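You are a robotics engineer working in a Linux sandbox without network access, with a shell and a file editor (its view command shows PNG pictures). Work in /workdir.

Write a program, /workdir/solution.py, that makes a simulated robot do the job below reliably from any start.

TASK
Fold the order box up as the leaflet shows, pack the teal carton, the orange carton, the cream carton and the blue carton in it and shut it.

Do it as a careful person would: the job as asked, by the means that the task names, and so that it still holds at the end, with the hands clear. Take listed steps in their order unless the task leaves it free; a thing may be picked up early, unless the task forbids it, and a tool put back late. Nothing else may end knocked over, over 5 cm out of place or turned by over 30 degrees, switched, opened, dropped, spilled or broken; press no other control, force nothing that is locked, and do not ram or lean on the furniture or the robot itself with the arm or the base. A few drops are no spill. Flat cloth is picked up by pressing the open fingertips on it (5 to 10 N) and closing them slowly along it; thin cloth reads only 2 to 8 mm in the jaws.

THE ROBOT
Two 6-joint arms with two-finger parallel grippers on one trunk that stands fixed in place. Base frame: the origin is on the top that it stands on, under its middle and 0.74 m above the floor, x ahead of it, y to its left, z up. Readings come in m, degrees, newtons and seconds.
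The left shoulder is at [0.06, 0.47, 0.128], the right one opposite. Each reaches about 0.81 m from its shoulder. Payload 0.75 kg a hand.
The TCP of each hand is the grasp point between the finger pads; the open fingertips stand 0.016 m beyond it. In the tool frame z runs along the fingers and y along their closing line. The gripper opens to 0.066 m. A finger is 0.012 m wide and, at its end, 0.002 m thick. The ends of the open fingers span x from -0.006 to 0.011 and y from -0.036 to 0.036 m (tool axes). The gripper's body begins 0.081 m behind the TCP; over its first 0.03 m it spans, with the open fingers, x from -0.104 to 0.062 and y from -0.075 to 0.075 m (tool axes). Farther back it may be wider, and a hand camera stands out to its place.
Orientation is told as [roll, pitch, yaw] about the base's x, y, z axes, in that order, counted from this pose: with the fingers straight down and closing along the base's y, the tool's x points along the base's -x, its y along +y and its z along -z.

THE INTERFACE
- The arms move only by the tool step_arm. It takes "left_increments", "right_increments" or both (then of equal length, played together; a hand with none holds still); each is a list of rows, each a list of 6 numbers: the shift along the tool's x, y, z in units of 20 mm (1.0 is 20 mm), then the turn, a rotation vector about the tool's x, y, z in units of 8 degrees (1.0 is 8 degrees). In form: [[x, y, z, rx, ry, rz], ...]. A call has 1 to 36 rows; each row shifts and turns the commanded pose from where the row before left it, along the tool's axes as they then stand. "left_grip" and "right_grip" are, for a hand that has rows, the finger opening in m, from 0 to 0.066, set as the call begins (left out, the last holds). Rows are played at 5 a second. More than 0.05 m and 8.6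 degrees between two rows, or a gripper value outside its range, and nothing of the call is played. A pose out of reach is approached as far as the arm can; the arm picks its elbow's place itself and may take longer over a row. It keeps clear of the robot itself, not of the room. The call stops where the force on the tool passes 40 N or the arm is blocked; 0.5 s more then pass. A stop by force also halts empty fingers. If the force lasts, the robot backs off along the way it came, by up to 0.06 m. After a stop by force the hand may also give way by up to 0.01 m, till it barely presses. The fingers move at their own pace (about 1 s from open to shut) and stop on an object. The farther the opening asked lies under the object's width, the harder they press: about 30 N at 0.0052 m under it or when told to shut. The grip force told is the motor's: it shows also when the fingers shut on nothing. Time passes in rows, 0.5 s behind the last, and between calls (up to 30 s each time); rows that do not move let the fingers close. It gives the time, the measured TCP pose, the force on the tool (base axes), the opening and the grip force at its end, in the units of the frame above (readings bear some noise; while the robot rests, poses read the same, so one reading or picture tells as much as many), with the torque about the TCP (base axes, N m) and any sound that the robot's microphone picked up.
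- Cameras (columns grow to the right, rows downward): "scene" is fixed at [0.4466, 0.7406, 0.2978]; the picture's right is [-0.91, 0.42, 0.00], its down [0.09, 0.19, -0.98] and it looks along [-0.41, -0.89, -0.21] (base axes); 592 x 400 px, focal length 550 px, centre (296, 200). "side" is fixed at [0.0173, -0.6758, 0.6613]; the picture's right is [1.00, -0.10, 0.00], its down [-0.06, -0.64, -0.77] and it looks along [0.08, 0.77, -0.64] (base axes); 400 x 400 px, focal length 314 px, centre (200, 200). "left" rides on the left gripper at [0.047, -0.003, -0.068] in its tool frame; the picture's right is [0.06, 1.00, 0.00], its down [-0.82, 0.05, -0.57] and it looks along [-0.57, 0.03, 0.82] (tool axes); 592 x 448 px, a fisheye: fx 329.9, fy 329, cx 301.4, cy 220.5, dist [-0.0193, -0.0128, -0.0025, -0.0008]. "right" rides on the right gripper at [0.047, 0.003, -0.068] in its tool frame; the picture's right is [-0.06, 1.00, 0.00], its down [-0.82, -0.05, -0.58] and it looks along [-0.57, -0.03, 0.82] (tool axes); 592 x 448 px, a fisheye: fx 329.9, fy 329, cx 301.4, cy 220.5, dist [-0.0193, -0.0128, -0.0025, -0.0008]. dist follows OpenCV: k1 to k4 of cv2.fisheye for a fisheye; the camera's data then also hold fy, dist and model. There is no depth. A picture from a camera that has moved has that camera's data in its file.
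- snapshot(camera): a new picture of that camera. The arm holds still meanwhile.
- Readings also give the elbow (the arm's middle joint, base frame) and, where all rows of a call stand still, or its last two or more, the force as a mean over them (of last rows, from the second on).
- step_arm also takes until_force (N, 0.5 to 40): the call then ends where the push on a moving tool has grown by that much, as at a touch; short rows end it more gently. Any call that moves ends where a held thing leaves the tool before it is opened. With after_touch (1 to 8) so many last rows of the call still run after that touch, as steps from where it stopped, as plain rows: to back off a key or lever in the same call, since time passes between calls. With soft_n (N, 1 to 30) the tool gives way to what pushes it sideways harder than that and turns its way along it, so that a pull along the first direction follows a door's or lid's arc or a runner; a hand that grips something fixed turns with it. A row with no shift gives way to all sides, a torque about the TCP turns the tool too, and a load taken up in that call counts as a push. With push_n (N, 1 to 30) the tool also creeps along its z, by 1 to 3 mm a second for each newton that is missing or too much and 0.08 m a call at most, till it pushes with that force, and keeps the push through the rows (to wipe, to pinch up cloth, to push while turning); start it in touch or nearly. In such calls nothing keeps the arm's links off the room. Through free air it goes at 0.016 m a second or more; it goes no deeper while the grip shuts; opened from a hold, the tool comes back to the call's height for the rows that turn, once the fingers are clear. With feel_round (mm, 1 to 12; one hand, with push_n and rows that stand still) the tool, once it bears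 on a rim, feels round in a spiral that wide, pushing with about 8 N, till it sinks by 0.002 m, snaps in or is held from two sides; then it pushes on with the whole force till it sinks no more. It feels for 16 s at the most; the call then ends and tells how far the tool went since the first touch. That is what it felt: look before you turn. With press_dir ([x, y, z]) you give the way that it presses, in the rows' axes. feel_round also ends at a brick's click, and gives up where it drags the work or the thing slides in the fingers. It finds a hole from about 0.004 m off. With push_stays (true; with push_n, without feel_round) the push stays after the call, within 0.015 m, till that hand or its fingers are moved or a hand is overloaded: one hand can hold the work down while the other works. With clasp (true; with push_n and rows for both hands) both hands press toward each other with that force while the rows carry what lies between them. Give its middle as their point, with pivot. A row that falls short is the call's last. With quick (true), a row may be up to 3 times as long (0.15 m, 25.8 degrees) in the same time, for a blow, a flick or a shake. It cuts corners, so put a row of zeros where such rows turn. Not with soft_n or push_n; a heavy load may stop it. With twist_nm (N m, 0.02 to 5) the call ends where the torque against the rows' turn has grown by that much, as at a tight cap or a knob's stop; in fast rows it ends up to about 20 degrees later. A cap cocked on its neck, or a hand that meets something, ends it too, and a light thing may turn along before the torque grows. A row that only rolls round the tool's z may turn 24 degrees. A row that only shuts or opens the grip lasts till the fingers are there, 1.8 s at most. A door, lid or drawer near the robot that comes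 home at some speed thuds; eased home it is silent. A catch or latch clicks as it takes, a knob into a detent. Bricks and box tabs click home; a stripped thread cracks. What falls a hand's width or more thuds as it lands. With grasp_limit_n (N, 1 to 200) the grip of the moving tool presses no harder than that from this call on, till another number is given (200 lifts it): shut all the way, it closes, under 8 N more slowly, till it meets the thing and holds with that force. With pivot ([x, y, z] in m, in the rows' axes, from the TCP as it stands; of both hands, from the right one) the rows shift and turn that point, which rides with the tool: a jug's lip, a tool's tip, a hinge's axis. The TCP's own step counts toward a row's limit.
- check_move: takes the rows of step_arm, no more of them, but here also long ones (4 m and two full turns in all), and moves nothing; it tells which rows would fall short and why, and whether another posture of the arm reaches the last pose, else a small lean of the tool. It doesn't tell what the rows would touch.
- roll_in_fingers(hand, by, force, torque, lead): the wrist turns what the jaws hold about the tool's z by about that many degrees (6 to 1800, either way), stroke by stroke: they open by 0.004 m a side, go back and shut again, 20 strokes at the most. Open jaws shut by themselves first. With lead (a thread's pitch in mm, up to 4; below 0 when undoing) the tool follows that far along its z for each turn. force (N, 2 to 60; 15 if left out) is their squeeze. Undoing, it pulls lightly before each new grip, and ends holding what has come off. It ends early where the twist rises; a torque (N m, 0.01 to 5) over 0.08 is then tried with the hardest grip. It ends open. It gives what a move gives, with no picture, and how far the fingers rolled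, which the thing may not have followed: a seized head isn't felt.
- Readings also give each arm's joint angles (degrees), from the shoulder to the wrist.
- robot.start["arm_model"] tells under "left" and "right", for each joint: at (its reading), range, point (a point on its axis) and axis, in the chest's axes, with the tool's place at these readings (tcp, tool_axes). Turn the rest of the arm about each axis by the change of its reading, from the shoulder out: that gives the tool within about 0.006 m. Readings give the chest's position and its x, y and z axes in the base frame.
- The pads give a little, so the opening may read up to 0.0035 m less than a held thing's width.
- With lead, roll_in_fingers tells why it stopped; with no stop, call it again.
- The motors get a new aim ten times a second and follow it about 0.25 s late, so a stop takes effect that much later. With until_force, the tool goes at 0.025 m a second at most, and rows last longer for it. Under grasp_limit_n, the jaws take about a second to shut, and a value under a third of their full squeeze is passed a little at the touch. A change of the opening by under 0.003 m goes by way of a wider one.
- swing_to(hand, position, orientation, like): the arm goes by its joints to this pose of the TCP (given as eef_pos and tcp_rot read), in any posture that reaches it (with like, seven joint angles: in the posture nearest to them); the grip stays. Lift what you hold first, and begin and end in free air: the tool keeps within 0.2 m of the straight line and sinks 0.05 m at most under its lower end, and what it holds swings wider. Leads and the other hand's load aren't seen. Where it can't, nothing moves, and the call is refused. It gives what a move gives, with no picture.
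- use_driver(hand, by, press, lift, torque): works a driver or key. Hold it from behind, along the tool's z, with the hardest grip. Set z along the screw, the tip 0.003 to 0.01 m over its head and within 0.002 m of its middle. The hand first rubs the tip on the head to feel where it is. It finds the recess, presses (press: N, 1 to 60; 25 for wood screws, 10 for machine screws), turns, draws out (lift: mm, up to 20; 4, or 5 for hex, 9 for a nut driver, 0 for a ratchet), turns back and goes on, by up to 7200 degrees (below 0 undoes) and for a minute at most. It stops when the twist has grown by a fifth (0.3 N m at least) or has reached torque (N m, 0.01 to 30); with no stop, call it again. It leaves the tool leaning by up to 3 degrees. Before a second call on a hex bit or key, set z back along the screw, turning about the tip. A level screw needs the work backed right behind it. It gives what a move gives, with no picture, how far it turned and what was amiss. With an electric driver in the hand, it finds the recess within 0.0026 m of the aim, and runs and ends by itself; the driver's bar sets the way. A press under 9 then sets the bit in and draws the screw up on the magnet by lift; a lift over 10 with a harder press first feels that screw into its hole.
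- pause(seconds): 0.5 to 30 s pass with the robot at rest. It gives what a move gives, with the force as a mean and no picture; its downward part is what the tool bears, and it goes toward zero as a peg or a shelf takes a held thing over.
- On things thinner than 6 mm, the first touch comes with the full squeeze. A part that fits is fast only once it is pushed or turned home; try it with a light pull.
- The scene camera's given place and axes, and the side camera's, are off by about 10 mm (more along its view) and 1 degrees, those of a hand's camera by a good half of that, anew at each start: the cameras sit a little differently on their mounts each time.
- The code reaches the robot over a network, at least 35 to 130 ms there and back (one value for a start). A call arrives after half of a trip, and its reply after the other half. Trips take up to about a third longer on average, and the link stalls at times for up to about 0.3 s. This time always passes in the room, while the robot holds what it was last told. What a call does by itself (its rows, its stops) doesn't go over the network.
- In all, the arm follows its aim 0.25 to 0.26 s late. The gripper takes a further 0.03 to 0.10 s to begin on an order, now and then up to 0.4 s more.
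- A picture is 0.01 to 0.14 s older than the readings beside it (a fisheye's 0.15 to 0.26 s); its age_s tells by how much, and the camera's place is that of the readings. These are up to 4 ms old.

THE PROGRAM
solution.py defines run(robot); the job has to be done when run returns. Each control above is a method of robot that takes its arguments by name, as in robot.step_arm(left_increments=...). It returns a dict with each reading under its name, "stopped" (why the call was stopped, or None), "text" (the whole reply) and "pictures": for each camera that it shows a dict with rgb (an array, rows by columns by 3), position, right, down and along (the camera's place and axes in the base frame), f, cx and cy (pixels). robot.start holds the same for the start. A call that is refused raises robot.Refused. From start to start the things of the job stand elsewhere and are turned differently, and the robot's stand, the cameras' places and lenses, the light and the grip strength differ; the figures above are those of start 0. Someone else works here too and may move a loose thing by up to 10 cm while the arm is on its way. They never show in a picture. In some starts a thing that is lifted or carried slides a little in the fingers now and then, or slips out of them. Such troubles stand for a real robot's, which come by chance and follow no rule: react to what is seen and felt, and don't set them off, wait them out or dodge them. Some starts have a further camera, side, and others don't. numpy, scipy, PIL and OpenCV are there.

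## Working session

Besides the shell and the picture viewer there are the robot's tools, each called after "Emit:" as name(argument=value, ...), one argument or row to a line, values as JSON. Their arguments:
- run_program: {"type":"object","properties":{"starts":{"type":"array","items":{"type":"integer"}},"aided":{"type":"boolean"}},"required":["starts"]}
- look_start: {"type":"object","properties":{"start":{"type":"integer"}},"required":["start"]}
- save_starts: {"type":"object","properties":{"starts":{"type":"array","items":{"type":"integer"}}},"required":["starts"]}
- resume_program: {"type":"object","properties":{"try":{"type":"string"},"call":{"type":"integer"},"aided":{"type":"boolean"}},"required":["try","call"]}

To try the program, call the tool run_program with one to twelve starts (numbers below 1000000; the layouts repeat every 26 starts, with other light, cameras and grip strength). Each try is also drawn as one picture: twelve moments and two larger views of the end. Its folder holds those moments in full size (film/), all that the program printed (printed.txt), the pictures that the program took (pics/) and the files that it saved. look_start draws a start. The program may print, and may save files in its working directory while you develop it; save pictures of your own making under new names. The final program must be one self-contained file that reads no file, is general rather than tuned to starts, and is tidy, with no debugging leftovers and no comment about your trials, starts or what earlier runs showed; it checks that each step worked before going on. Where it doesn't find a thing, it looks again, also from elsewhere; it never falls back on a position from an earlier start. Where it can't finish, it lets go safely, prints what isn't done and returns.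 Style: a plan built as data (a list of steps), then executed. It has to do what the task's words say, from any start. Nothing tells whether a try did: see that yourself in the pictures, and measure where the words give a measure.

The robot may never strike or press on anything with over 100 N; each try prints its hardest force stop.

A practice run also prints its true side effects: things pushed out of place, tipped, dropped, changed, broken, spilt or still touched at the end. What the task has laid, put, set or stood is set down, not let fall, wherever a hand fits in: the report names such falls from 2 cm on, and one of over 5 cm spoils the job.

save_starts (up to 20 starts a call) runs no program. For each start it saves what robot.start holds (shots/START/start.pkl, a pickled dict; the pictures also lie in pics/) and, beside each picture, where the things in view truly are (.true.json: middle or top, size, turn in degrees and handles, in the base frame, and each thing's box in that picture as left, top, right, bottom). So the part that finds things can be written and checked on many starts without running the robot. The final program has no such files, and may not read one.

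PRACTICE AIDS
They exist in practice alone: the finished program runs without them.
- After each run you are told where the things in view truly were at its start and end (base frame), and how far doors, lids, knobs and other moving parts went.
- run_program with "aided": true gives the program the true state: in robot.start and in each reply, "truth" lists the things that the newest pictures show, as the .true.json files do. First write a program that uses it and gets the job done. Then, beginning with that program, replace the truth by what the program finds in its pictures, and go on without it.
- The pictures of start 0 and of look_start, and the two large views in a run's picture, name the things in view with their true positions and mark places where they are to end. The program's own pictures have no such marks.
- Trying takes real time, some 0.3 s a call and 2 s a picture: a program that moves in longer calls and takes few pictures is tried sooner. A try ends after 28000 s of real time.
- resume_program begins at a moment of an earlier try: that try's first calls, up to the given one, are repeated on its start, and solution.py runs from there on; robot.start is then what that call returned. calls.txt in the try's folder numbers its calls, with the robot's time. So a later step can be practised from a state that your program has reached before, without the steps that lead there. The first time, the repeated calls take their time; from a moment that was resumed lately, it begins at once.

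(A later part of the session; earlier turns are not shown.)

```bash
cd /workdir; cat dev/p8_eyes.py dev/p9_plan.py dev/devlib.py dev/pr.sh
```

```text
# ---------------------------------------------------------------- the eyes

# Lookouts of the hands: x, y toward the arm's own side, z, heading from straight across, lean and spin.
OVERVIEWS = [(0.2, 0.25, 0.22, 0, 0, 0), (0.27, 0.24, 0.25, -30, 0, 0), (0.19, 0.27, 0.25, 35, 0, 0)]
SIGHTINGS = [(0.22, 0.15, 0.1, 0, 0, 0), (0.24, 0.16, 0.06, 0, 30, 0), (0.23, 0.15, 0.1, 0, 30, 55), (0.19, 0.15, 0.1, 0, 0, -50),
             (0.21, 0.15, 0.1, 0, 30, -70), (0.22, 0.16, 0.12, 0, -10, 40)]


class Eyes(Hands):
    """Finding things and keeping track of them."""

    def views(self, arms):
        """Pictures of hand cameras, taken once the arms have come to rest."""
        self.rig.pause(0.5)
        for arm in arms:
            if arm is not self.holder:
                arm.learn_trailing()
        return [View(self.rig.picture(arm.name), arm) for arm in arms]

    @staticmethod
    def lookout(arm, x, y, z, heading, lean=0, spin=0):
        side = np.sign(arm.shoulder[1])
        return Pose([x, y * side, z], hand_rot((heading - 90) * side, lean, spin * side))

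    def survey(self):
        """Finds the flat blank and what stands round it, and learns the arms' errors."""
        for arm in self.arms:
            self.rig.sync(arm)
        for overview in OVERVIEWS:
            self.rig.move({arm: [self.lookout(arm, *overview)] for arm in self.arms}, grip=dict.fromkeys(self.arms, OPEN), pace=0.03)
            views = self.views(self.arms)
            self.box = find_blank(views)
            if self.box and self.learn_errors(views):
                self.find_room(views)
                return
        raise Trouble("the flat order box is not to be seen")

    def learn_errors(self, views):
        """Looks at the blank from many sides; tells whether these sightings agree."""
        sightings, tips = [], {arm: [] for arm in self.arms}

        def add(views):
            for view in views:
                fit, tip = fit_flat(view, self.box), fingertips_in_camera(view)
                sightings.extend([(view, *fit)] if fit else [])
                tips[view.arm].extend([tip] if tip is not None else [])

        add(views)
        self.box, _ = calibrate(self.arms, sightings, tips, self.box)
        middle = np.clip((self.box @ [0, (0.21 - self.box.p[0]) / self.box.R[0, 1], 0])[1], -0.07, 0.07)
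        for sighting in SIGHTINGS:
            try:
                self.rig.move({arm: [self.lookout(arm, *sighting).shifted([0, middle, 0])] for arm in self.arms}, pace=0.03)
                add(self.views(self.arms))
            except Trouble as trouble:
                print('   skipped', trouble)
                for arm in self.arms:
                    self.rig.sync(arm)
        self.box, misses = calibrate(self.arms, sightings, tips, self.box)
        print('   misses', misses, np.array([s[0].share for s in sightings]))
        agreeing = [view.arm for (view, *_), miss in zip(sightings, misses) if miss < 5]
        return all(agreeing.count(arm) >= 5 and tips[arm] for arm in self.arms)

    def find_room(self, views):
        """Finds the tray, the table's edge beyond the blank's front and the leaflet beyond its lid."""
        way, flat = np.sign(self.box.R[0, 1]), list(panel_blocks(self.box, {}).values())
        tray = (self.find_tray(views), -TRAY * [0.5, 0.5, 0], TRAY * [0.5, 0.5, 2])
        self.rig.move({arm: [self.lookout(arm, 0.2, 0.23, 0.2, 0), self.lookout(arm, 0.18 + 0.1 * way, 0.23, 0.2, 70 * way)]
                       for arm in self.arms}, pace=0.03)
        ahead = self.views(self.arms)
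        edge = find_table_edge(views, self.box.p[0], -way, flat + [tray])
        foot = self.find_leaflet(ahead, way, flat)
        leaflet = (Pose([foot, 0, 0], rot_z(90 - 90 * way) @ rot_y(30)), np.array([0, -0.4, 0]), np.array([0.2, 0.4, 0.33]))
        self.room = Room([tray, leaflet], sorted((edge, way)))
        self.packer = "left" if tray[0].p[1] > 0 else "right"
        print('   room', tray[0].p * 1e3, tray[0].yaw, edge, foot)


# ---------------------------------------------------------------- the plan

Step = collections.namedtuple("Step", "words task action settings result least")


def make_plan(packer):
    """The steps: their names, how the hands can do them, what they do, the angles that they leave and the least that will do."""
    plan = [Step(f"fold the {side} side up", side_task, "fold_side", dict(name=f"{side} side", top=152, seconds=8),
                 {f"{side} side": 90, f"{side} front ear": -32, f"{side} back ear": -32}, {f"{side} side": 84})
            for side in ("left", "right")]
    plan += [Step(f"turn the {ear} in", ear_task, "fold_ear", dict(name=ear, top=160), {ear: 86}, {ear: 72})
             for ear in ("right front ear", "right back ear", "left back ear", "left front ear")]
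    plan += [Step("bend the front wall up", bend_task, "bend_front", {}, roll_state(24, 42), {"top + inner": 26}),
             Step("roll the inner wall into its slots", roll_task, "roll_front", {},
                  {**roll_state(90, 180), "left side": 90, "right side": 90}, {"front": 82, "top + inner": 165}),
             Step("crease the back wall", tipping_task, "crease_back", dict(top=33), {"back": 11}, {"back": 5})]
    plan += [Step(f"fold the {name} up", flap_task, "fold_flap", dict(name=name, top=top, seconds=seconds), {name: rest}, {name: least})
             for name, top, seconds, rest, least in (("flap", 116, 1, 60, 48), ("left wing", 160, 6, 90, 82), ("right wing", 160, 6, 90, 82))]
    plan += [Step("raise the lid", raising_task, "raise_lid", {}, {"back": 48, "lid": 6}, {"back": 30})]
    plan += [Step(f"pack the {name} carton", packing_task, "pack", dict(name=name, hands=[packer]), {}, {}) for name in CARTONS]
    plan += [Step("shut the lid", shut_task, "shut", {}, {"back": 90, "lid": 90, "flap": 88}, {"back": 80, "back + lid": 175})]
    return plan


def make_charts(plan, angles, arms, room):
    """A chart for each step, worked out from the last one back."""
    befores, charts, later = [], [], np.zeros([len(axis) for axis in STATIONS])
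    for step in plan:
        befores.append(angles)
        angles = {**angles, **step.result}
    for step, before in zip(plan[::-1], befores[::-1]):
        same = step.task is packing_task and step is not plan[-2]
        charts.insert(0, charts[0] if same else Chart(step.task(before, **step.settings), before, arms, room, later))
        later = charts[0].total
    return charts


def run(robot):
    job, plan = Job(robot), None
    try:
        job.survey()
        plan = make_plan(job.packer)
        for step, chart in zip(list(plan), make_charts(plan, job.angles, job.arms, job.room)):
            job.do(step, chart)
            plan.remove(step)
    except Trouble as trouble:
        print(f"Stopped: {trouble}. Not done: {', '.join(step.words for step in plan) if plan else 'the whole job'}.")
    job.clear_hands()
import glob,pickle,time,sys,os
for _f in sorted(glob.glob('/workdir/dev/p[0-9]*_*.py')): exec(compile(open(_f).read(),_f,'exec'))
np.set_printoptions(precision=2,suppress=True,linewidth=200)
class Spy:
    """wraps robot: counts calls, keeps truth"""
    def __init__(s,robot,n=0):
        s.robot=robot;s.start=robot.start;s.Refused=robot.Refused;s.n=n;s.truth={};s.take(robot.start);s.last=robot.start
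    def take(s,r):
        s.fresh=set()
        for t in r.get('truth') or []: n=t['name'].replace('order box ','');s.truth[n]=t;s.fresh.add(n)
    def __getattr__(s,name):
        def f(**k):
            r=getattr(s.robot,name)(**k);s.n+=1
            if name!='check_move': s.take(r)
            if name not in('snapshot','check_move'): s.last=r
            x=[l for l in r['text'].split('\n') if not l.startswith(('left_','right_','t:','chest','left joints','right joints','stops so far','taken'))]
            if x and name!='check_move': print('  !!',s.n,x)
            return r
        return f
    def box(s):
        t=s.truth['order box'];return on_table(t['centre'][0],t['centre'][1],t['yaw'])
    def ang(s):
        t=s.truth.get('order box')
        if not t: return ''
        return f"box {t['centre']} {t['yaw']} t{t['tilt']} "+' '.join(''.join(w[0] for w in n.split())+f"={t['now']:.0f}"+('' if n in s.fresh else '?') for n,t in s.truth.items() if abs(t.get('now',0))>.7)
def report(rig,tag,box=None,arms=None):
    o=[]
    for a in arms or rig.arms.values():
        B=(box or Pose([0,0,0])).inv()
        o.append(f"{a.name[0]} at{np.round((B@a.tip.p)*1e3).astype(int)} e{np.round(B.R@(a.tip.p-a.goal.p)*1e3,1)} F{np.round(B.R@a.force).astype(int)} w{a.width*1e3:.1f} g{a.squeeze:.1f}")
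    print(rig.robot.n,tag,' | '.join(o),rig.robot.ang())
def dump(rig,extra=None):
    pickle.dump(({n:a.__dict__ for n,a in rig.arms.items()},extra,rig.robot.truth),open(f'state{rig.robot.n}.pkl','wb'));print('STATE',rig.robot.n)
def load(robot,run,n):
    d,extra,truth=pickle.load(open(glob.glob(f'/workdir/runs/{run}*/state{n}.pkl')[0],'rb'))
    rig=Rig.__new__(Rig);rig.robot=Spy(robot,n);rig.robot.truth={**truth,**rig.robot.truth};rig.arms={};rig.clicks=0
    for k,v in d.items(): a=Arm.__new__(Arm);a.__dict__.update(v);rig.arms[k]=a
    return rig,extra

def room_for(layout,tray=None,leaf=None):
    if layout=='B': t=Pose([.12,-.23,0],rot_z(-90));leaf=Pose([leaf or .46,0,0],rot_y(30));table=(-.07,1)
    else: t=Pose([.135,.195,0],rot_z(90));leaf=Pose([leaf or -.19,0,0],rot_z(180)@rot_y(30));table=(-1,.30)
    if tray: t=on_table(*tray['centre'][:2],tray['yaw'])
    return Room([(t,np.array([-.087,-.102,0]),np.array([.087,.102,.024])),(leaf,np.array([0,-.4,0]),np.array([.2,.4,.33]))],table)
class Dev(Job):
    pics=True;off=None;step=''
    def views(s,arms,**tag):
        R=s.rig.robot;pic=s.rig.picture;K=[]
        def picture(c): p=pic(c);K.append((p,R.n,dict(R.truth),R.fresh));return p
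        s.rig.picture=picture
        try: V=Job.views(s,arms)
        finally: del s.rig.picture
        for a,(p,n,T,fresh) in zip(arms,K):
            pickle.dump(dict(pic=p,arm=dict(a.__dict__),other=dict(s.other(a).__dict__),box=s.box,angles=dict(s.angles),cartons=dict(s.cartons),truth=T,fresh=fresh,off=s.off,step=s.step,group=K[0][1],**tag),open(f'v{n}.pkl','wb'))
        LOG.append((R.n,'rest',{a.name:dict(q=a.q.copy(),qc=a.q_command.copy(),way=a.way.copy(),e=a.tip.p-a.goal.p) for a in arms if a is not s.holder}))
        return V
    def look(s,arms,loose=(),**tag):
        R=s.rig.robot
        if s.pics: s.views(arms,loose=list(loose),**tag)
        s.box=s.off@R.box()
        for n,t in R.truth.items():
            k={'front wall':'front','wall top':'top','inner wall':'inner','back wall':'back','lid flap':'flap'}.get(n,n.replace('lid ',''))
            if k in PANELS and 'now' in t and n in R.fresh: s.angles[k]=t['now']
    def find_tray(s,views):
        T=s.rig.robot.truth;s.off=s.box@s.rig.robot.box().inv();print('   off',s.off.p*1e3,s.off.yaw)
        for n in CARTONS: s.find_carton(n)
        return s.off@on_table(*T['picking tray']['centre'][:2],T['picking tray']['yaw'])
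    def find_leaflet(s,views,way,flat): return way*(((s.box@box_points({}))[:,0]*way).max()+.02)
    def do(s,step,chart):
        s.step=step.words
        try: Job.do(s,step,chart)
        finally: s.save()
    def find_carton(s,name,arm=None):
        if arm: s.look([arm],carton=name)
        t=s.rig.robot.truth[name+' carton'];s.cartons[name]=s.off@Pose(np.subtract(t['centre'],[0,0,CARTONS[name][2]/2]),rot_z(t['yaw']))
        if arm: print('   carton',name,t['centre'],t['yaw'],t['tilt'],'in box',s.box.inv()@s.cartons[name].p*1e3,round(wrap(s.cartons[name].yaw-s.box.yaw)))
        return s.cartons[name]
    def choose(s,task):
        def d(x): p=x.poses[1];return f'{x.arm.name[0]} c{x.cost*1e3:.0f} {np.round(p.p*1e3).astype(int)} z{np.round(p.R[:,2],1)} x{np.round(p.R[:,0],1)} q5 {np.degrees(np.abs(x.q[:,4]).min()):.0f}'
        r=Job.choose(s,task)
        print(f'   use room {r[0].room*1e3:.0f}',' || '.join(d(x) for x in r if x))
        return r
    def go(s,plan,charts):
        for step,chart in zip(plan,charts): s.do(step,chart)
    def save(s): dump(s.rig,{k:v for k,v in s.__dict__.items() if k not in('rig','arms','room','holder')}|dict(roomspec=(s.room.blocks,s.room.table)))
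    def say(s,tag): print('##',s.rig.robot.n,f"t={s.rig.robot.last['t']:.0f} cpu={time.process_time():.0f}",tag,s.rig.robot.ang(),flush=True)
def resume(robot,run,n,cls=None):
    rig,extra=load(robot,run,n);j=(cls or Dev).__new__(cls or Dev);j.rig=rig;j.arms=list(rig.arms.values())
    for a in j.arms: a.shoulder=a.chain(np.zeros(6))[2][1];a.load=np.zeros((0,3))
    j.holder=None;j.cartons={}
    if isinstance(extra,dict):
        j.__dict__.update(extra)
        if 'roomspec' in extra: j.room=Room(*extra['roomspec'])
    else: j.box=extra;j.off=extra@rig.robot.box().inv();j.angles=dict.fromkeys(PANELS,0.)
    return j
def cached_charts(j,key,plan):
    import hashlib
    h=hashlib.md5(''.join(open(f).read() for f in sorted(glob.glob('/workdir/dev/p[56]_*.py'))).encode()+repr([(s.task.__name__,s.settings.get('top'),s.settings.get('place'),s.result) for s in plan]).encode()).hexdigest()[:8]
    f=f'/workdir/tmp/charts_{key}_{h}.pkl'
    if os.path.exists(f): return pickle.load(open(f,'rb'))
    c=make_charts(plan,dict.fromkeys(PANELS,0.),j.arms,j.room)
    try: pickle.dump(c,open(f,'wb'))
    except OSError: pass
    return c

LOG=[]
_take=Rig.take
def _logged(rig,reply):
    r=_take(rig,reply)
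    if isinstance(rig.robot,Spy):
        LOG.append((rig.robot.n,{n:dict(q=a.q.copy(),qc=a.q_command.copy(),way=a.way.copy(),F=a.force,M=reply[n+'_moment'],w=a.width,g=a.squeeze,push=a.goal.push,e=a.tip.p-a.goal.p) for n,a in rig.arms.items()}))
        if len(LOG)%10==0: pickle.dump(LOG,open('log.pkl','wb'))
    return r
Rig.take=_logged

def dev_run(robot,cls=None,stop=None):
    j=(cls or Dev)(Spy(robot))
    try:
        j.survey();j.say('survey');j.save()
        for a in j.arms: print('  ',np.degrees(a.errors[:6]),a.errors[6:9]*1e3,np.degrees(a.errors[9:12]),a.errors[24:]*1e3)
        if stop==0: return
        plan=make_plan(j.packer);charts=make_charts(plan,dict(j.angles),j.arms,j.room)
        itinerary(j,plan,charts)
        j.go(plan[:stop],charts)
    except Trouble as e: print('GAVE UP',e)
    finally: pickle.dump(LOG,open('log.pkl','wb'))
    j.clear_hands();j.rig.pause(5);j.look(j.arms);j.say('END')
def itinerary(j,plan,charts):
    box=j.box;o=[]
    for st,c in zip(plan,charts):
        cell=cell_of(box)
        if c.there[cell]>c.total[cell]:
            r=c.route(box);box=r[-1];o.append(f'\n   ->({box.p[0]*100:.0f},{box.p[1]*100:.0f},{box.yaw:.0f})n{len(r)} toll{max(c.toll[cell_of(b)] for b in r):.0f}/{c.toll[cell]:.0f}')
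        o.append(''.join(w[0] for w in st.words.replace('the ','').split())+f':{c.task.room_at(j.arms,box,j.room)*1e3:.0f}')
    print(f'total {charts[0].total[cell_of(j.box)]:.0f}',*o)
#!/bin/bash
cat /workdir/runs/$1*/printed.txt | sed -e 's/ lbe=[0-9?]*//; s/ rbe=[0-9?]*//; s/ lfe=[0-9?]*//; s/ rfe=[0-9?]*//; s/ ls=[0-9?]*//; s/ rs=[0-9?]*//; s/ fw=[0-9?]*//; s/ wt=[0-9?]*//; s/ iw=[0-9?]*//' | cut -c1-230
```

```bash
cd /workdir; for n in 1 4; do echo "=== $n"; head -12 runs/054_start$n/printed.txt | cut -c1-250; grep -n -A48 '^## .*turn the left front ear' runs/054_start$n/printed.txt | sed -e 's/ lbe=[0-9?]*//; s/ rbe=[0-9?]*//' | cut -c1-260; done
```

```text
=== 1
   misses [0.73 0.95 0.35 0.57 0.73 0.41 0.49 1.13 0.72 0.79 0.24 0.76 0.72] [0.88 0.97 0.92 0.98 0.76 0.84 0.83 0.91 0.93 0.95 0.94 0.89 0.86]
   off [ 0.41 -0.41  0.  ] 0.945504784428854
   room [130.16 197.75   0.  ] 91.94550478442885 0.31795566120126484 -0.14801913273869446
## 34 t=39 cpu=5 survey box [0.17, -0.095, 0.002] 110.0 t0 
STATE 34
   [ 0.04 -0.03  0.17 -1.65  0.94  0.3 ] [-4.29  2.14 -1.89] [-0.92 -0.32 -0.04] [ 0.12 -0.81  0.6 ]
   [ 0.54 -0.08 -0.02  0.37 -1.84 -1.74] [-1.34 -0.23  6.04] [ 0.31  0.18 -0.23] [-0.12  0.81  0.03]
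total 140 flsu:12 
   ->(22,-10,110)n2 toll0/0 frsu:15 trfei:20 trbei:18 tlbei:12 tlfei:20 
   ->(20,-18,40)n7 toll0/0 bfwu:20 
   ->(20,-18,80)n4 toll0/0 riwiis:20 
   ->(8,-18,-50)n13 toll0/0 cbw:20 ffu:20 flwu:20 frwu:19 rl:7 
50:## 163 t=309 cpu=91 turn the left front ear in box [0.225, -0.101, 0.002] 108.0 t0 lfe=87 ls=88 bw=-1 rfe=86? l=1 rs=76?
51-STATE 163
52-   shift [227. -98.] 109 -> [ 200. -180.] 40 7
53-   use room 20 r c1 [-97  35  28] z[ 0.  0. -1.] x[ 0. -1.  0.] q5 49
54-   use room 20 r c7 [   0 -143    4] z[ 0.   0.1 -1. ] x[-1. -0. -0.] q5 49 || l c6 [ 0 30  3] z[-0.  -0.7 -0.7] x[ 1. -0. -0.] q5 36
55-prise z0=0.6 g5.1 g6.1 N17 at[0.79 1.2  0.57] z[ 0.15  0.   -0.99] -> g7.5 w40 at[-82.69   0.42  37.06] box [0.195, -0.181, 0.001] 40.0 t0 lfe=87 ls=88 rfe=86 wt=28 rs=76 iw=19
56-192 land 0.2 r at[   0 -158   19] e[ 0.4 -1.2  2.2] F[ 0 -2 10] w54.6 g0.0 box [0.195, -0.181, 0.001] 40.0 t0 lfe=87 ls=88 rfe=86 wt=10 rs=76 iw=4
57-193 top l at[-3 32  4] e[-2.6  3.1 -0.3] F[ 0  2 25] w0.0 g25.9 | r at[   1 -118   44] e[ 1.  -7.   0.3] F[ 1 -5  3] w55.4 g1.5 box [0.195, -0.181, 0.001] 40.0 t0 lfe=87 ls=88 fw=13 rfe=86 wt=20 rs=76 iw=11
58-194 fork l at[-3 32  4] e[-2.7  3.2 -0.4] F[ 0  2 25] w0.0 g25.9 | r at[   1 -131   29] e[ 0.8 -2.1  0. ] F[-8  4  1] w1.7 g33.4 box [0.195, -0.181, 0.001] 40.0 t0 lfe=87 ls=88 fw=16 rfe=86 wt=20 rs=76 iw=13
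59-195 bent l at[-3 32  4] e[-2.7  3.2 -0.4] F[-1  2 25] w0.0 g25.8 | r at[   1 -107   45] e[1.4 3.3 1.2] F[5 2 5] w2.0 g33.3 box [0.195, -0.181, 0.001] 40.0 t0 lfe=87 ls=88 fw=32 rfe=86 wt=58 rs=76 iw=23
60-## 202 t=377 cpu=92 bend the front wall up box [0.195, -0.181, 0.002] 40.0 t0 lfe=87 ls=88 fw=25 rfe=86 wt=32 rs=76 iw=10
61-STATE 202
62-   shift [ 198. -178.] 41 -> [ 200. -180.] 80 4
63-   use room 20 r c0 [103   0  27] z[-0.2  0.  -1. ] x[-0. -1. -0.] q5 78
64-   use room 19 r c0 [   0 -190   48] z[ 0.   0.3 -0.9] x[ 1. -0. -0.] q5 53 || l c9 [  0 100   3] z[-0.4 -0.2 -0.9] x[-0.5  0.9 -0. ] q5 41 || l c5 [ 78 -66  54] z[-0.6  0.  -0.8] x[-0. -1. -0.] q5 41
65-225 roll (90, 34, 60, 0.036, 10, 0.047) r at[ -1 -55  54] e[-0.8 -0.2  3.6] F[ 6 -5  3] w46.8 g0.1 box [0.197, -0.184, 0.002] 79.0 t0 lfe=90 ls=88 fw=88 rfe=98 wt=65 rs=76? iw=20
66-226 roll (90, 42, 72, 0.035, 5, 0.042) r at[ -1 -61  49] e[-0.6 -6.2  9.3] F[ 1 -5 11] w42.0 g0.7 box [0.197, -0.184, 0.002] 79.0 t0 lfe=88 ls=88 fw=77 rfe=88 wt=84 rs=76? iw=21
67-227 roll (90, 45, 90, 0.034, 2, 0.035) r at[  0 -64  37] e[-0.3 -4.9  6. ] F[-2 -2 12] w35.0 g0.2 box [0.197, -0.184, 0.002] 79.0 t0 lfe=89 ls=90 fw=83 rfe=89 wt=62 rs=76? iw=70
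68-228 roll (90, 48, 107, 0.033, 0, 0.025) r at[  1 -61  27] e[1.  2.1 1.8] F[1 0 8] w25.2 g1.0 box [0.197, -0.184, 0.002] 79.0 t0 lfe=90 ls=90 fw=88 rfe=90 wt=84 rs=76? iw=65
69-229 roll (90, 55, 120, 0.032, 0, 0.012) r at[  1 -65  27] e[1.3 2.8 4.6] F[-7  7 11] w16.2 g17.9 box [0.197, -0.184, 0.002] 79.0 t0 lfe=90 ls=90 fw=89 rfe=90 wt=87 rs=76? iw=77
70-230 home l at[  0 101   3] e[-0.3  0.9 -0.6] F[ 1  1 20] w0.0 g25.8 | r at[  2 -65  26] e[1.6 3.6 5.3] F[-8  7 14] w16.0 g18.4 box [0.197, -0.184, 0.002] 79.0 t0 lfe=90 ls=90 fw=89 rfe=90 wt=86 rs=76? iw=77
71-235 landed l at[ 80 -67  54] e[ 1.7 -1.4  1.1] F[5 6 5] w0.0 g26.0 | r at[  3 -66  26] e[2.5 2.5 5.2] F[-5  5 11] w15.7 g17.1 box [0.198, -0.183, 0.002] 79.0 t0 lfe=90 ls=90 fw=89 rfe=90 wt=85 rs=90 iw=79
72-236 press l at[ 79 -67  53] e[ 1.5 -1.3  1.5] F[ 5  4 28] w0.0 g25.7 | r at[  2 -66  26] e[2.4 2.3 7. ] F[ 1  2 26] w15.7 g17.0 box [0.198, -0.183, 0.002] 79.0 t0 lfe=90 ls=90 fw=89 rfe=90 wt=85 rs=90 iw=79
73-237 limit 10 l at[ 80 -67  53] e[ 1.6 -1.4  1.4] F[ 3  3 28] w0.0 g25.5 | r at[  3 -66  26] e[2.8 2.2 6.5] F[ 2  2 24] w16.0 g10.7 box [0.198, -0.183, 0.002] 79.0 t0 lfe=90 ls=90 fw=89 rfe=90 wt=85 rs=90 iw=79
74-238 limit 6 l at[ 80 -67  53] e[ 1.6 -1.4  1.2] F[ 3  4 29] w0.0 g25.2 | r at[  3 -66  25] e[2.9 2.1 5.7] F[ 1  2 19] w16.5 g8.2 box [0.198, -0.183, 0.002] 79.0 t0 lfe=90 ls=90 fw=89 rfe=90 wt=85 rs=90 iw=79
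75-239 press l at[ 80 -68  53] e[ 1.7 -1.7  2.8] F[-2 -1 35] w0.0 g25.5 | r at[  3 -66  25] e[2.9 2.1 5.6] F[ 2  3 19] w16.5 g8.5 box [0.198, -0.183, 0.002] 79.0 t0 lfe=90 ls=90 fw=89 rfe=90 wt=86 rs=90 iw=79
76-240 open l at[ 80 -67  53] e[ 1.7 -1.5  2.6] F[-2 -2 35] w0.0 g25.9 | r at[  2 -66  24] e[2.4 2.6 3. ] F[-2  4 -6] w17.1 g5.4 box [0.198, -0.183, 0.002] 79.0 t0 lfe=90 ls=90 fw=89 rfe=90 wt=86 rs=90 iw=79
77-## 245 t=440 cpu=95 roll the inner wall into its slots box [0.213, -0.19, 0.049] 79.0 t12 lfe=89 ls=90 bw=2 fw=82 rfe=89 wt=68 rs=90 iw=62
78-   use room 16 r c2 [ -30 -190   48] z[ 0.   0.3 -0.9] x[ 1. -0. -0.] q5 52 || l c5 [35 40  3] z[-0.5  0.  -0.9] x[ 0.  1. -0.] q5 42 || l c5 [ 78 -66  54] z[-0.6  0.  -0.8] x[-0. -1. -0.] q5 44
79-roll the inner wall into its slots: the box is not where it was
80-## 256 t=453 cpu=95 roll the inner wall into its slots box [0.221, -0.301, 0.002] 103.0 t0 lfe=87 ls=89 fw=50 rfe=88 wt=49 rs=90 iw=46
81-   shift [ 226. -298.] 104 -> [ 200. -180.] 80 4
82-   use room 20 r c0 [97  0 28] z[-0.  0. -1.] x[-0. -1. -0.] q5 53
83-   use room 16 r c2 [ -30 -190   48] z[ 0.   0.3 -0.9] x[ 1. -0. -0.] q5 52 || l c5 [35 40  3] z[-0.5  0.  -0.9] x[ 0.  1. -0.] q5 40 || l c5 [ 60 -66  54] z[-0.6  0.  -0.8] x[-0. -1. -0.] q5 42
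84-279 roll (90, 34, 60, 0.036, 10, 0.047) r at[-30 -58  54] e[-0.2 -2.8  3.4] F[ 6 -6  2] w46.8 g0.0 box [0.194, -0.182, 0.001] 79.0 t0 lfe=87 ls=89 fw=50 rfe=88 wt=65 rs=90 iw=54
85-280 roll (90, 42, 72, 0.035, 5, 0.042) r at[-30 -62  49] e[ 0.  -7.2  9.2] F[ 0 -6 13] w42.0 g0.6 box [0.194, -0.182, 0.001] 79.0 t0 lfe=87 ls=90 fw=46 rfe=87 wt=68 rs=90 iw=54
86-281 roll (90, 45, 90, 0.034, 2, 0.035) r at[-30 -76  41] e[ -0.1 -16.6   9.8] F[-3 -9 17] w35.8 g3.0 box [0.194, -0.182, 0.001] 79.0 t0 lfe=87 ls=91 fw=30 rfe=87 wt=76 rs=91 iw=51
87-282 roll (90, 48, 107, 0.033, 0, 0.025) r at[-30 -83  37] e[ -0.  -19.7  12.1] F[ -1 -11  20] w26.9 g5.8 box [0.194, -0.182, 0.001] 79.0 t0 lfe=87 ls=91 fw=25 rfe=87 wt=80 rs=91 iw=50
88-283 roll (90, 55, 120, 0.032, 0, 0.012) r at[-30 -86  28] e[ -0.4 -18.8   6.5] F[-5 -5  5] w17.9 g19.8 box [0.192, -0.182, 0.001] 79.0 t0 lfe=87 ls=89 fw=4 rfe=87 wt=90 rs=91 iw=50
89-284 home l at[35 45  3] e[-1.2  5.  -1.2] F[-3  0 21] w0.0 g25.4 | r at[-31 -86  28] e[ -0.6 -17.9   7. ] F[-3 -8  5] w15.7 g14.3 box [0.191, -0.182, 0.001] 78.0 t0 lfe=87 ls=89 fw=1 rfe=87 wt=90 rs=91 iw=50
90-288 landed l at[ 60 -67  52] e[-0.1 -0.6 -0.5] F[-2 -2  4] w0.0 g25.5 | r at[-27 -79  28] e[  2.7 -10.9   7. ] F[ 0 -3  7] w15.4 g13.5 box [0.182, -0.178, 0.002] 79.0 t0 lfe=87 ls=89 rfe=87 wt=80 rs=91 iw=60
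91-289 press l at[ 63 -65  41] e[ 2.7  0.9 -8.9] F[-7 -7 26] w0.0 g25.2 | r at[-28 -79  27] e[  2.2 -10.6   8. ] F[-1 -3 20] w15.4 g13.1 box [0.182, -0.178, 0.002] 79.0 t0 lfe=87 ls=89 rfe=94 wt=76 rs=92 iw=64
92-290 limit 10 l at[ 63 -65  41] e[ 2.8  1.  -9. ] F[ 0  0 24] w0.0 g25.2 | r at[-28 -78  26] e[ 2.5 -9.5  7. ] F[ 0 -3 19] w16.2 g12.8 box [0.182, -0.178, 0.002] 79.0 t0 lfe=87 ls=89 rfe=94 wt=76 rs=92 iw=67
93-291 limit 6 l at[ 63 -65  41] e[ 2.8  1.1 -9. ] F[ 0  0 24] w0.0 g25.6 | r at[-28 -76  24] e[ 2.4 -7.2  5. ] F[ 2 -2 14] w17.4 g8.2 box [0.182, -0.178, 0.002] 79.0 t0 lfe=89 ls=89 rfe=94 wt=76 rs=92 iw=72
94-292 press l at[ 63 -65  41] e[ 2.8  1.  -7.6] F[-1 -1 28] w0.0 g25.5 | r at[-27 -76  24] e[ 2.5 -7.2  5. ] F[ 2 -3 15] w17.4 g8.6 box [0.182, -0.178, 0.002] 79.0 t0 lfe=89 ls=89 rfe=94 wt=77 rs=92 iw=72
95-293 open l at[ 63 -65  41] e[ 2.8  1.  -7.6] F[-2 -1 30] w0.0 g25.8 | r at[-27 -76  26] e[ 2.7 -7.4  4.6] F[ 1 -2 -2] w16.5 g5.8 box [0.182, -0.178, 0.002] 79.0 t0 lfe=87 ls=89 rfe=94 wt=77 rs=92 iw=69
96-## 298 t=513 cpu=97 roll the inner wall into its slots box [0.167, -0.176, 0.002] 78.0 t0 lfe=87 ls=89 fw=12 rfe=92 wt=51 rs=92 iw=46
97-   shift [ 170. -174.] 79 -> [ 220. -180.] 80 2
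98-   use room 20 r c0 [96  0 28] z[ 0.  0. -1.] x[ 0. -1. -0.] q5 57
=== 4
   misses [0.87 2.37 0.71 1.06 0.52 1.72 0.53 0.93 1.21 0.79 0.73 0.74 0.69 1.09] [0.87 0.92 0.92 0.94 0.81 0.87 0.89 0.81 0.88 0.94 0.97 0.95 0.88 0.84]
   off [6.12 2.61 0.  ] -0.43024800709202593
   room [137.75 218.63   0.  ] 91.56975199290798 0.32314074239525026 -0.17115298582601424
## 34 t=42 cpu=5 survey box [0.14, -0.13, 0.002] 87.0 t0 
STATE 34
   [ 1.28  0.32 -0.07 -4.1  -1.75  1.67] [ 2.96  0.53 -3.54] [-0.26  0.18 -0.23] [-0.2  -1.81  0.63]
   [ 0.28  1.25 -0.7  -3.46  0.39 -4.56] [ 0.33 -3.09 -2.38] [ 0.44  0.3  -0.35] [0.2  1.85 1.03]
total 167 
   ->(22,-12,100)n4 toll0/0 flsu:20 frsu:15 trfei:20 trbei:20 tlbei:12 
   ->(22,-16,40)n6 toll0/0 tlfei:20 bfwu:19 
   ->(22,-4,140)n10 toll0/0 riwiis:20 cbw:20 
   ->(22,4,-180)n4 toll0/0 ffu:15 flwu:17 frwu:14 rl:7 ptc:20 poc:20 pcc:20 pbc:20 sl:14
51:## 184 t=346 cpu=98 turn the left front ear in box [0.219, -0.165, 0.002] 40.0 t0 lfe=86 ls=88 rfe=86? rs=75?
52-STATE 184
53-   use room 19 r c7 [   0 -143    4] z[ 0.   0.1 -1. ] x[-1. -0. -0.] q5 50 || l c6 [ 0 30  3] z[-0.  -0.7 -0.7] x[ 1. -0. -0.] q5 32
54-prise z0=-1.4 g4.8 g5.8 N18 at[ 2.84  3.75 -5.33] z[ 0.15  0.02 -0.99] -> g2.1 w13 at[-49.81  -1.98  32.75] box [0.215, -0.163, 0.001] 40.0 t0 lfe=86 ls=88 iw=77 wt=14 fw=2 rfe=86 rs=76
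55-200 land -1.8 r at[   1 -158   17] e[ 0.6 -1.2  0.2] F[ 2 -2  5] w54.6 g0.0 box [0.215, -0.163, 0.001] 40.0 t0 lfe=86 ls=88 iw=38 wt=3 fw=1 rfe=86 rs=76
56-201 top l at[ 0 30  4] e[-1.9  4.2 -0.3] F[-1  0 27] w0.0 g19.6 | r at[   2 -116   46] e[ 1.9 -5.4  1.8] F[ 2 -6  4] w55.1 g1.0 box [0.215, -0.163, 0.001] 40.0 t0 lfe=86 ls=88 iw=61 wt=7 fw=3 rfe=86 rs=76
57-202 fork l at[ 0 30  4] e[-1.8  4.2 -0.3] F[-1  2 27] w0.0 g19.5 | r at[   1 -143   27] e[  0.9 -13.8  -1.5] F[-8 -5  3] w3.1 g24.8 box [0.215, -0.163, 0.001] 40.0 t0 lfe=86 ls=88 iw=53 wt=6 rfe=86 rs=76
58-203 bent l at[ 0 30  4] e[-2.1  4.1 -0.3] F[-1  0 27] w0.0 g19.8 | r at[   6 -109   47] e[5.9 1.4 2.9] F[7 1 4] w2.1 g24.7 box [0.215, -0.163, 0.001] 40.0 t0 lfe=86 ls=88 iw=85 wt=11 fw=17 rfe=86 rs=76
59-## 210 t=397 cpu=99 bend the front wall up box [0.215, -0.164, 0.002] 39.0 t0 lfe=86 ls=88 iw=48 wt=3 fw=12 rfe=86 rs=76
60-STATE 210
61-   shift [ 220. -163.] 39 -> [220. -40.] 140 10
62-   use room 20 r c0 [-97   0  28] z[ 0.  0. -1.] x[0. 1. 0.] q5 49
63-   use room 20 l c2 [ -30 -190   48] z[ 0.   0.3 -0.9] x[ 1. -0. -0.] q5 70 || r c6 [  0 100   3] z[ 0.  0. -1.] x[-0.5 -0.9  0. ] q5 51 || r c6 [ 60 -66  54] z[-0.3 -0.3 -0.9] x[-0.7  0.7 -0. ] q5 70
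64-232 roll (90, 34, 60, 0.036, 10, 0.047) l at[-33 -61  53] e[-3.1 -6.5  3. ] F[15 -8  1] w47.1 g0.1 box [0.214, -0.043, 0.002] 140.0 t0 lfe=86 ls=87 iw=110 wt=12 fw=32 rfe=87 rs=76?
65-233 roll (90, 42, 72, 0.035, 5, 0.042) l at[-34 -62  43] e[-3.6 -6.8  2.6] F[15 -8  2] w42.4 g1.0 box [0.214, -0.043, 0.002] 140.0 t0 lfe=88 ls=87 iw=123 wt=12 fw=29 rfe=88 rs=76?
66-234 roll (90, 45, 90, 0.034, 2, 0.035) l at[-34 -65  34] e[-3.8 -6.2  3. ] F[11 -6  2] w35.9 g0.6 box [0.214, -0.043, 0.002] 140.0 t0 lfe=89 ls=87 iw=134 wt=11 fw=23 rfe=87 rs=76?
67-235 roll (90, 48, 107, 0.033, 0, 0.025) l at[-34 -68  30] e[-4.2 -4.1  4.9] F[10 -6  2] w25.0 g0.5 box [0.214, -0.043, 0.002] 140.0 t0 lfe=89 ls=87 iw=140 wt=10 fw=20 rfe=86 rs=76?
68-236 roll (90, 55, 120, 0.032, 0, 0.012) l at[-34 -71  25] e[-3.8 -3.2  3.2] F[-18   7   0] w12.2 g0.3 box [0.214, -0.043, 0.002] 140.0 t0 lfe=89 ls=87 iw=148 wt=10 fw=17 rfe=86 rs=76?
69-237 home l at[-33 -72  24] e[-3.2 -3.5  2.9] F[-15   5   1] w2.1 g15.3 | r at[  3 101   4] e[ 2.7  1.4 -0.3] F[ 2 -1 19] w0.0 g19.5 box [0.214, -0.043, 0.002] 140.0 t0 lfe=86 ls=87 iw=149 wt=9 fw=18 rfe=86 rs=76?
70-240 landed l at[-32 -72  25] e[-2.5 -3.3  3.8] F[-11   5   0] w2.1 g14.9 | r at[ 60 -67  55] e[-0.2 -1.1  2.3] F[ 1 -3  6] w0.0 g19.6 box [0.213, -0.043, 0.002] 140.0 t0 lfe=86 ls=87 iw=149 wt=9 fw=18 rfe=86 rs=78
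71-241 press l at[-29 -71  20] e[ 0.6 -2.4  1. ] F[ 4 -2 11] w2.1 g15.5 | r at[ 56 -47  12] e[ -3.9  18.9 -41. ] F[-1  1  3] w0.0 g19.5 box [0.212, -0.042, 0.002] 141.0 t0 lfe=87 ls=92 iw=92 wt=3 fw=12 rfe=84 rs=81
72-242 limit 10 l at[-29 -71  20] e[ 0.7 -2.1  0.8] F[10 -4 10] w2.3 g10.5 | r at[ 56 -47  12] e[ -4.1  19.1 -41. ] F[0 1 3] w0.0 g19.3 box [0.212, -0.042, 0.002] 141.0 t0 lfe=87 ls=92 iw=89 wt=3 fw=12 rfe=84 rs=81
73-243 limit 6 l at[-29 -71  17] e[ 0.9 -2.3 -1.8] F[-1  0  9] w2.6 g5.6 | r at[ 56 -47  12] e[ -4.1  19.1 -41.1] F[-1  1  3] w0.0 g19.9 box [0.212, -0.043, 0.002] 141.0 t0 lfe=87 ls=92 iw=89 wt=3 fw=12 rfe=84 rs=81
74-244 press l at[-29 -71  17] e[ 0.9 -2.3 -1.9] F[0 0 9] w2.6 g5.7 | r at[ 56 -46   7] e[ -4.   19.8 -44.1] F[ 1 -3  4] w0.0 g19.5 box [0.212, -0.043, 0.002] 141.0 t0 lfe=87 ls=92 iw=89 wt=3 fw=12 rfe=84 rs=77
75-245 open l at[-29 -71  19] e[ 0.8 -2.4 -1.6] F[-1  0 -6] w16.6 g0.1 | r at[ 56 -46   7] e[ -4.1  19.9 -44.2] F[ 1 -2  4] w0.0 g20.0 box [0.212, -0.043, 0.002] 141.0 t0 lfe=87 ls=89 iw=89 wt=3 fw=12 rfe=84 rs=77
76-  !! 246 ['right hand out of reach, approached as far as the arm can: row 8 (row 8: the arm would meet the other arm; short by 0.021 m and 0.0 degrees)']
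77-roll the inner wall into its slots: a move was cut short: out of reach
78-  !! 247 ['left hand out of reach, approached as far as the arm can: row 1 (row 1: the arm would meet the other arm; short by 0.005 m and 1.0 degrees)']
79-## 254 t=462 cpu=100 roll the inner wall into its slots box [0.212, -0.042, 0.002] 141.0 t0 lfe=87 ls=89 iw=89 wt=3 fw=12 rfe=83 rs=77
80-   use room 20 l c2 [ -30 -190   48] z[ 0.   0.3 -0.9] x[ 1. -0. -0.] q5 69 || r c6 [  0 100   3] z[ 0.  0. -1.] x[-0.5 -0.9  0. ] q5 51 || r c6 [ 60 -66  54] z[-0.3 -0.3 -0.9] x[-0.7  0.7 -0. ] q5 70
81-267 roll (90, 34, 60, 0.036, 10, 0.047) l at[-29 -55  51] e[ 0.8 -0.2  0.2] F[14 -6  0] w46.5 g0.0 box [0.212, -0.042, 0.002] 141.0 t0 lfe=87 ls=89 iw=89 wt=3 fw=17 rfe=83 rs=77?
82-268 roll (90, 42, 72, 0.035, 5, 0.042) l at[-29 -55  41] e[0.7 0.1 0.5] F[11 -6  1] w41.6 g0.0 box [0.212, -0.042, 0.002] 141.0 t0 lfe=87 ls=89 iw=89 wt=3 fw=17 rfe=83 rs=77?
83-269 roll (90, 45, 90, 0.034, 2, 0.035) l at[-30 -58  32] e[-0.3  1.3  0.7] F[ 4 -3  2] w34.6 g0.1 box [0.212, -0.042, 0.002] 141.0 t0 lfe=87 ls=89 iw=89 wt=3 fw=17 rfe=83 rs=77?
84-270 roll (90, 48, 107, 0.033, 0, 0.025) l at[-30 -63  24] e[-0.1  0.2 -1.5] F[13 -7  0] w24.7 g0.0 box [0.212, -0.042, 0.002] 141.0 t0 lfe=87 ls=89 iw=89 wt=3 fw=17 rfe=83 rs=77?
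85-271 roll (90, 55, 120, 0.032, 0, 0.012) l at[-29 -67  19] e[ 0.7  0.3 -2.9] F[-16   7  -1] w11.7 g0.1 box [0.212, -0.042, 0.002] 141.0 t0 lfe=89 ls=89 iw=89 wt=3 fw=17 rfe=83 rs=77?
86-272 home l at[-29 -70  19] e[ 1.1 -2.  -2.6] F[-4  1  0] w0.5 g25.0 | r at[  0 101   4] e[-0.5  0.9 -0.3] F[ 1 -1 22] w0.0 g19.9 box [0.212, -0.042, 0.002] 141.0 t0 lfe=87 ls=90 iw=89 wt=3 fw=17 rfe=83 rs=77?
87-275 landed l at[-29 -70  20] e[ 1.1 -2.1 -1.4] F[-4  2  0] w0.5 g25.2 | r at[ 59 -65  51] e[-1.4  0.8 -2. ] F[ 0 -1  3] w0.0 g19.7 box [0.212, -0.042, 0.002] 141.0 t1 lfe=87 ls=89 iw=89 wt=3 fw=17 rfe=83 rs=77
88-276 press l at[-28 -70  15] e[ 1.7 -1.3 -3.8] F[ 5 -2  7] w0.5 g24.4 | r at[ 56 -47   7] e[ -3.8  18.6 -41.7] F[-1  0  4] w0.0 g19.8 box [0.213, -0.043, 0.002] 140.0 t0 lfe=88 ls=92 iw=89 wt=3 fw=17 rfe=83 rs=73
89-277 limit 10 l at[-29 -70  15] e[ 1.5 -1.1 -3.6] F[ 6 -2  7] w0.5 g24.7 | r at[ 56 -47   7] e[ -3.9  18.7 -41.9] F[ 1 -1  3] w0.0 g19.6 box [0.213, -0.043, 0.002] 140.0 t0 lfe=88 ls=92 iw=89 wt=3 fw=17 rfe=83 rs=72
90-278 limit 6 l at[-28 -70  15] e[ 1.6 -1.1 -4.1] F[4 0 8] w0.5 g25.3 | r at[ 56 -47   6] e[ -3.9  19.  -42.4] F[ 2 -1  4] w0.0 g19.9 box [0.213, -0.043, 0.002] 140.0 t0 lfe=88 ls=92 iw=89 wt=3 fw=17 rfe=83 rs=72
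91-279 press l at[-28 -70  15] e[ 1.6 -1.1 -4.1] F[ 3 -2  8] w0.5 g25.6 | r at[ 55 -47   5] e[ -5.4  18.6 -42.1] F[-2  6  7] w0.0 g19.0 box [0.213, -0.043, 0.002] 140.0 t0 lfe=88 ls=92 iw=89 wt=3 fw=17 rfe=83 rs=71
92-280 open l at[-32 -69  20] e[-1.9 -0.2 -1.1] F[-8  3 -3] w16.4 g0.1 | r at[ 55 -47   5] e[ -5.4  18.6 -42.2] F[-3  5  8] w0.0 g19.6 box [0.213, -0.043, 0.002] 140.0 t0 lfe=88 ls=89 iw=89 wt=3 fw=17 rfe=83 rs=71
93-  !! 281 ['right hand out of reach, approached as far as the arm can: row 8 (row 8: the arm would meet the other arm; short by 0.014 m and 0.0 degrees)']
94-roll the inner wall into its slots: a move was cut short: out of reach
95-  !! 282 ['left hand out of reach, approached as far as the arm can: row 1 (row 1: the arm would meet the other arm; short by 0.012 m and 1.0 degrees)']
96-## 289 t=509 cpu=100 roll the inner wall into its slots box [0.213, -0.043, 0.002] 140.0 t0 lfe=88 ls=89 iw=89 wt=3 fw=17 rfe=83 rs=75
97-   shift [219. -42.] 140 -> [180. -40.] 140 2
98-   use room 20 r c0 [-97   0  28] z[ 0.  0. -1.] x[0. 1. 0.] q5 60
99-   use room 20 l c2 [ -30 -190   48] z[ 0.   0.3 -0.9] x[ 1. -0. -0.] q5 66 || r c6 [  0 100   3] z[ 0.  0. -1.] x[-0.5 -0.9  0. ] q5 51 || r c6 [ 60 -66  54] z[-0.3 -0.3 -0.9] x[-0.7  0.7 -0. ] q5 72
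```

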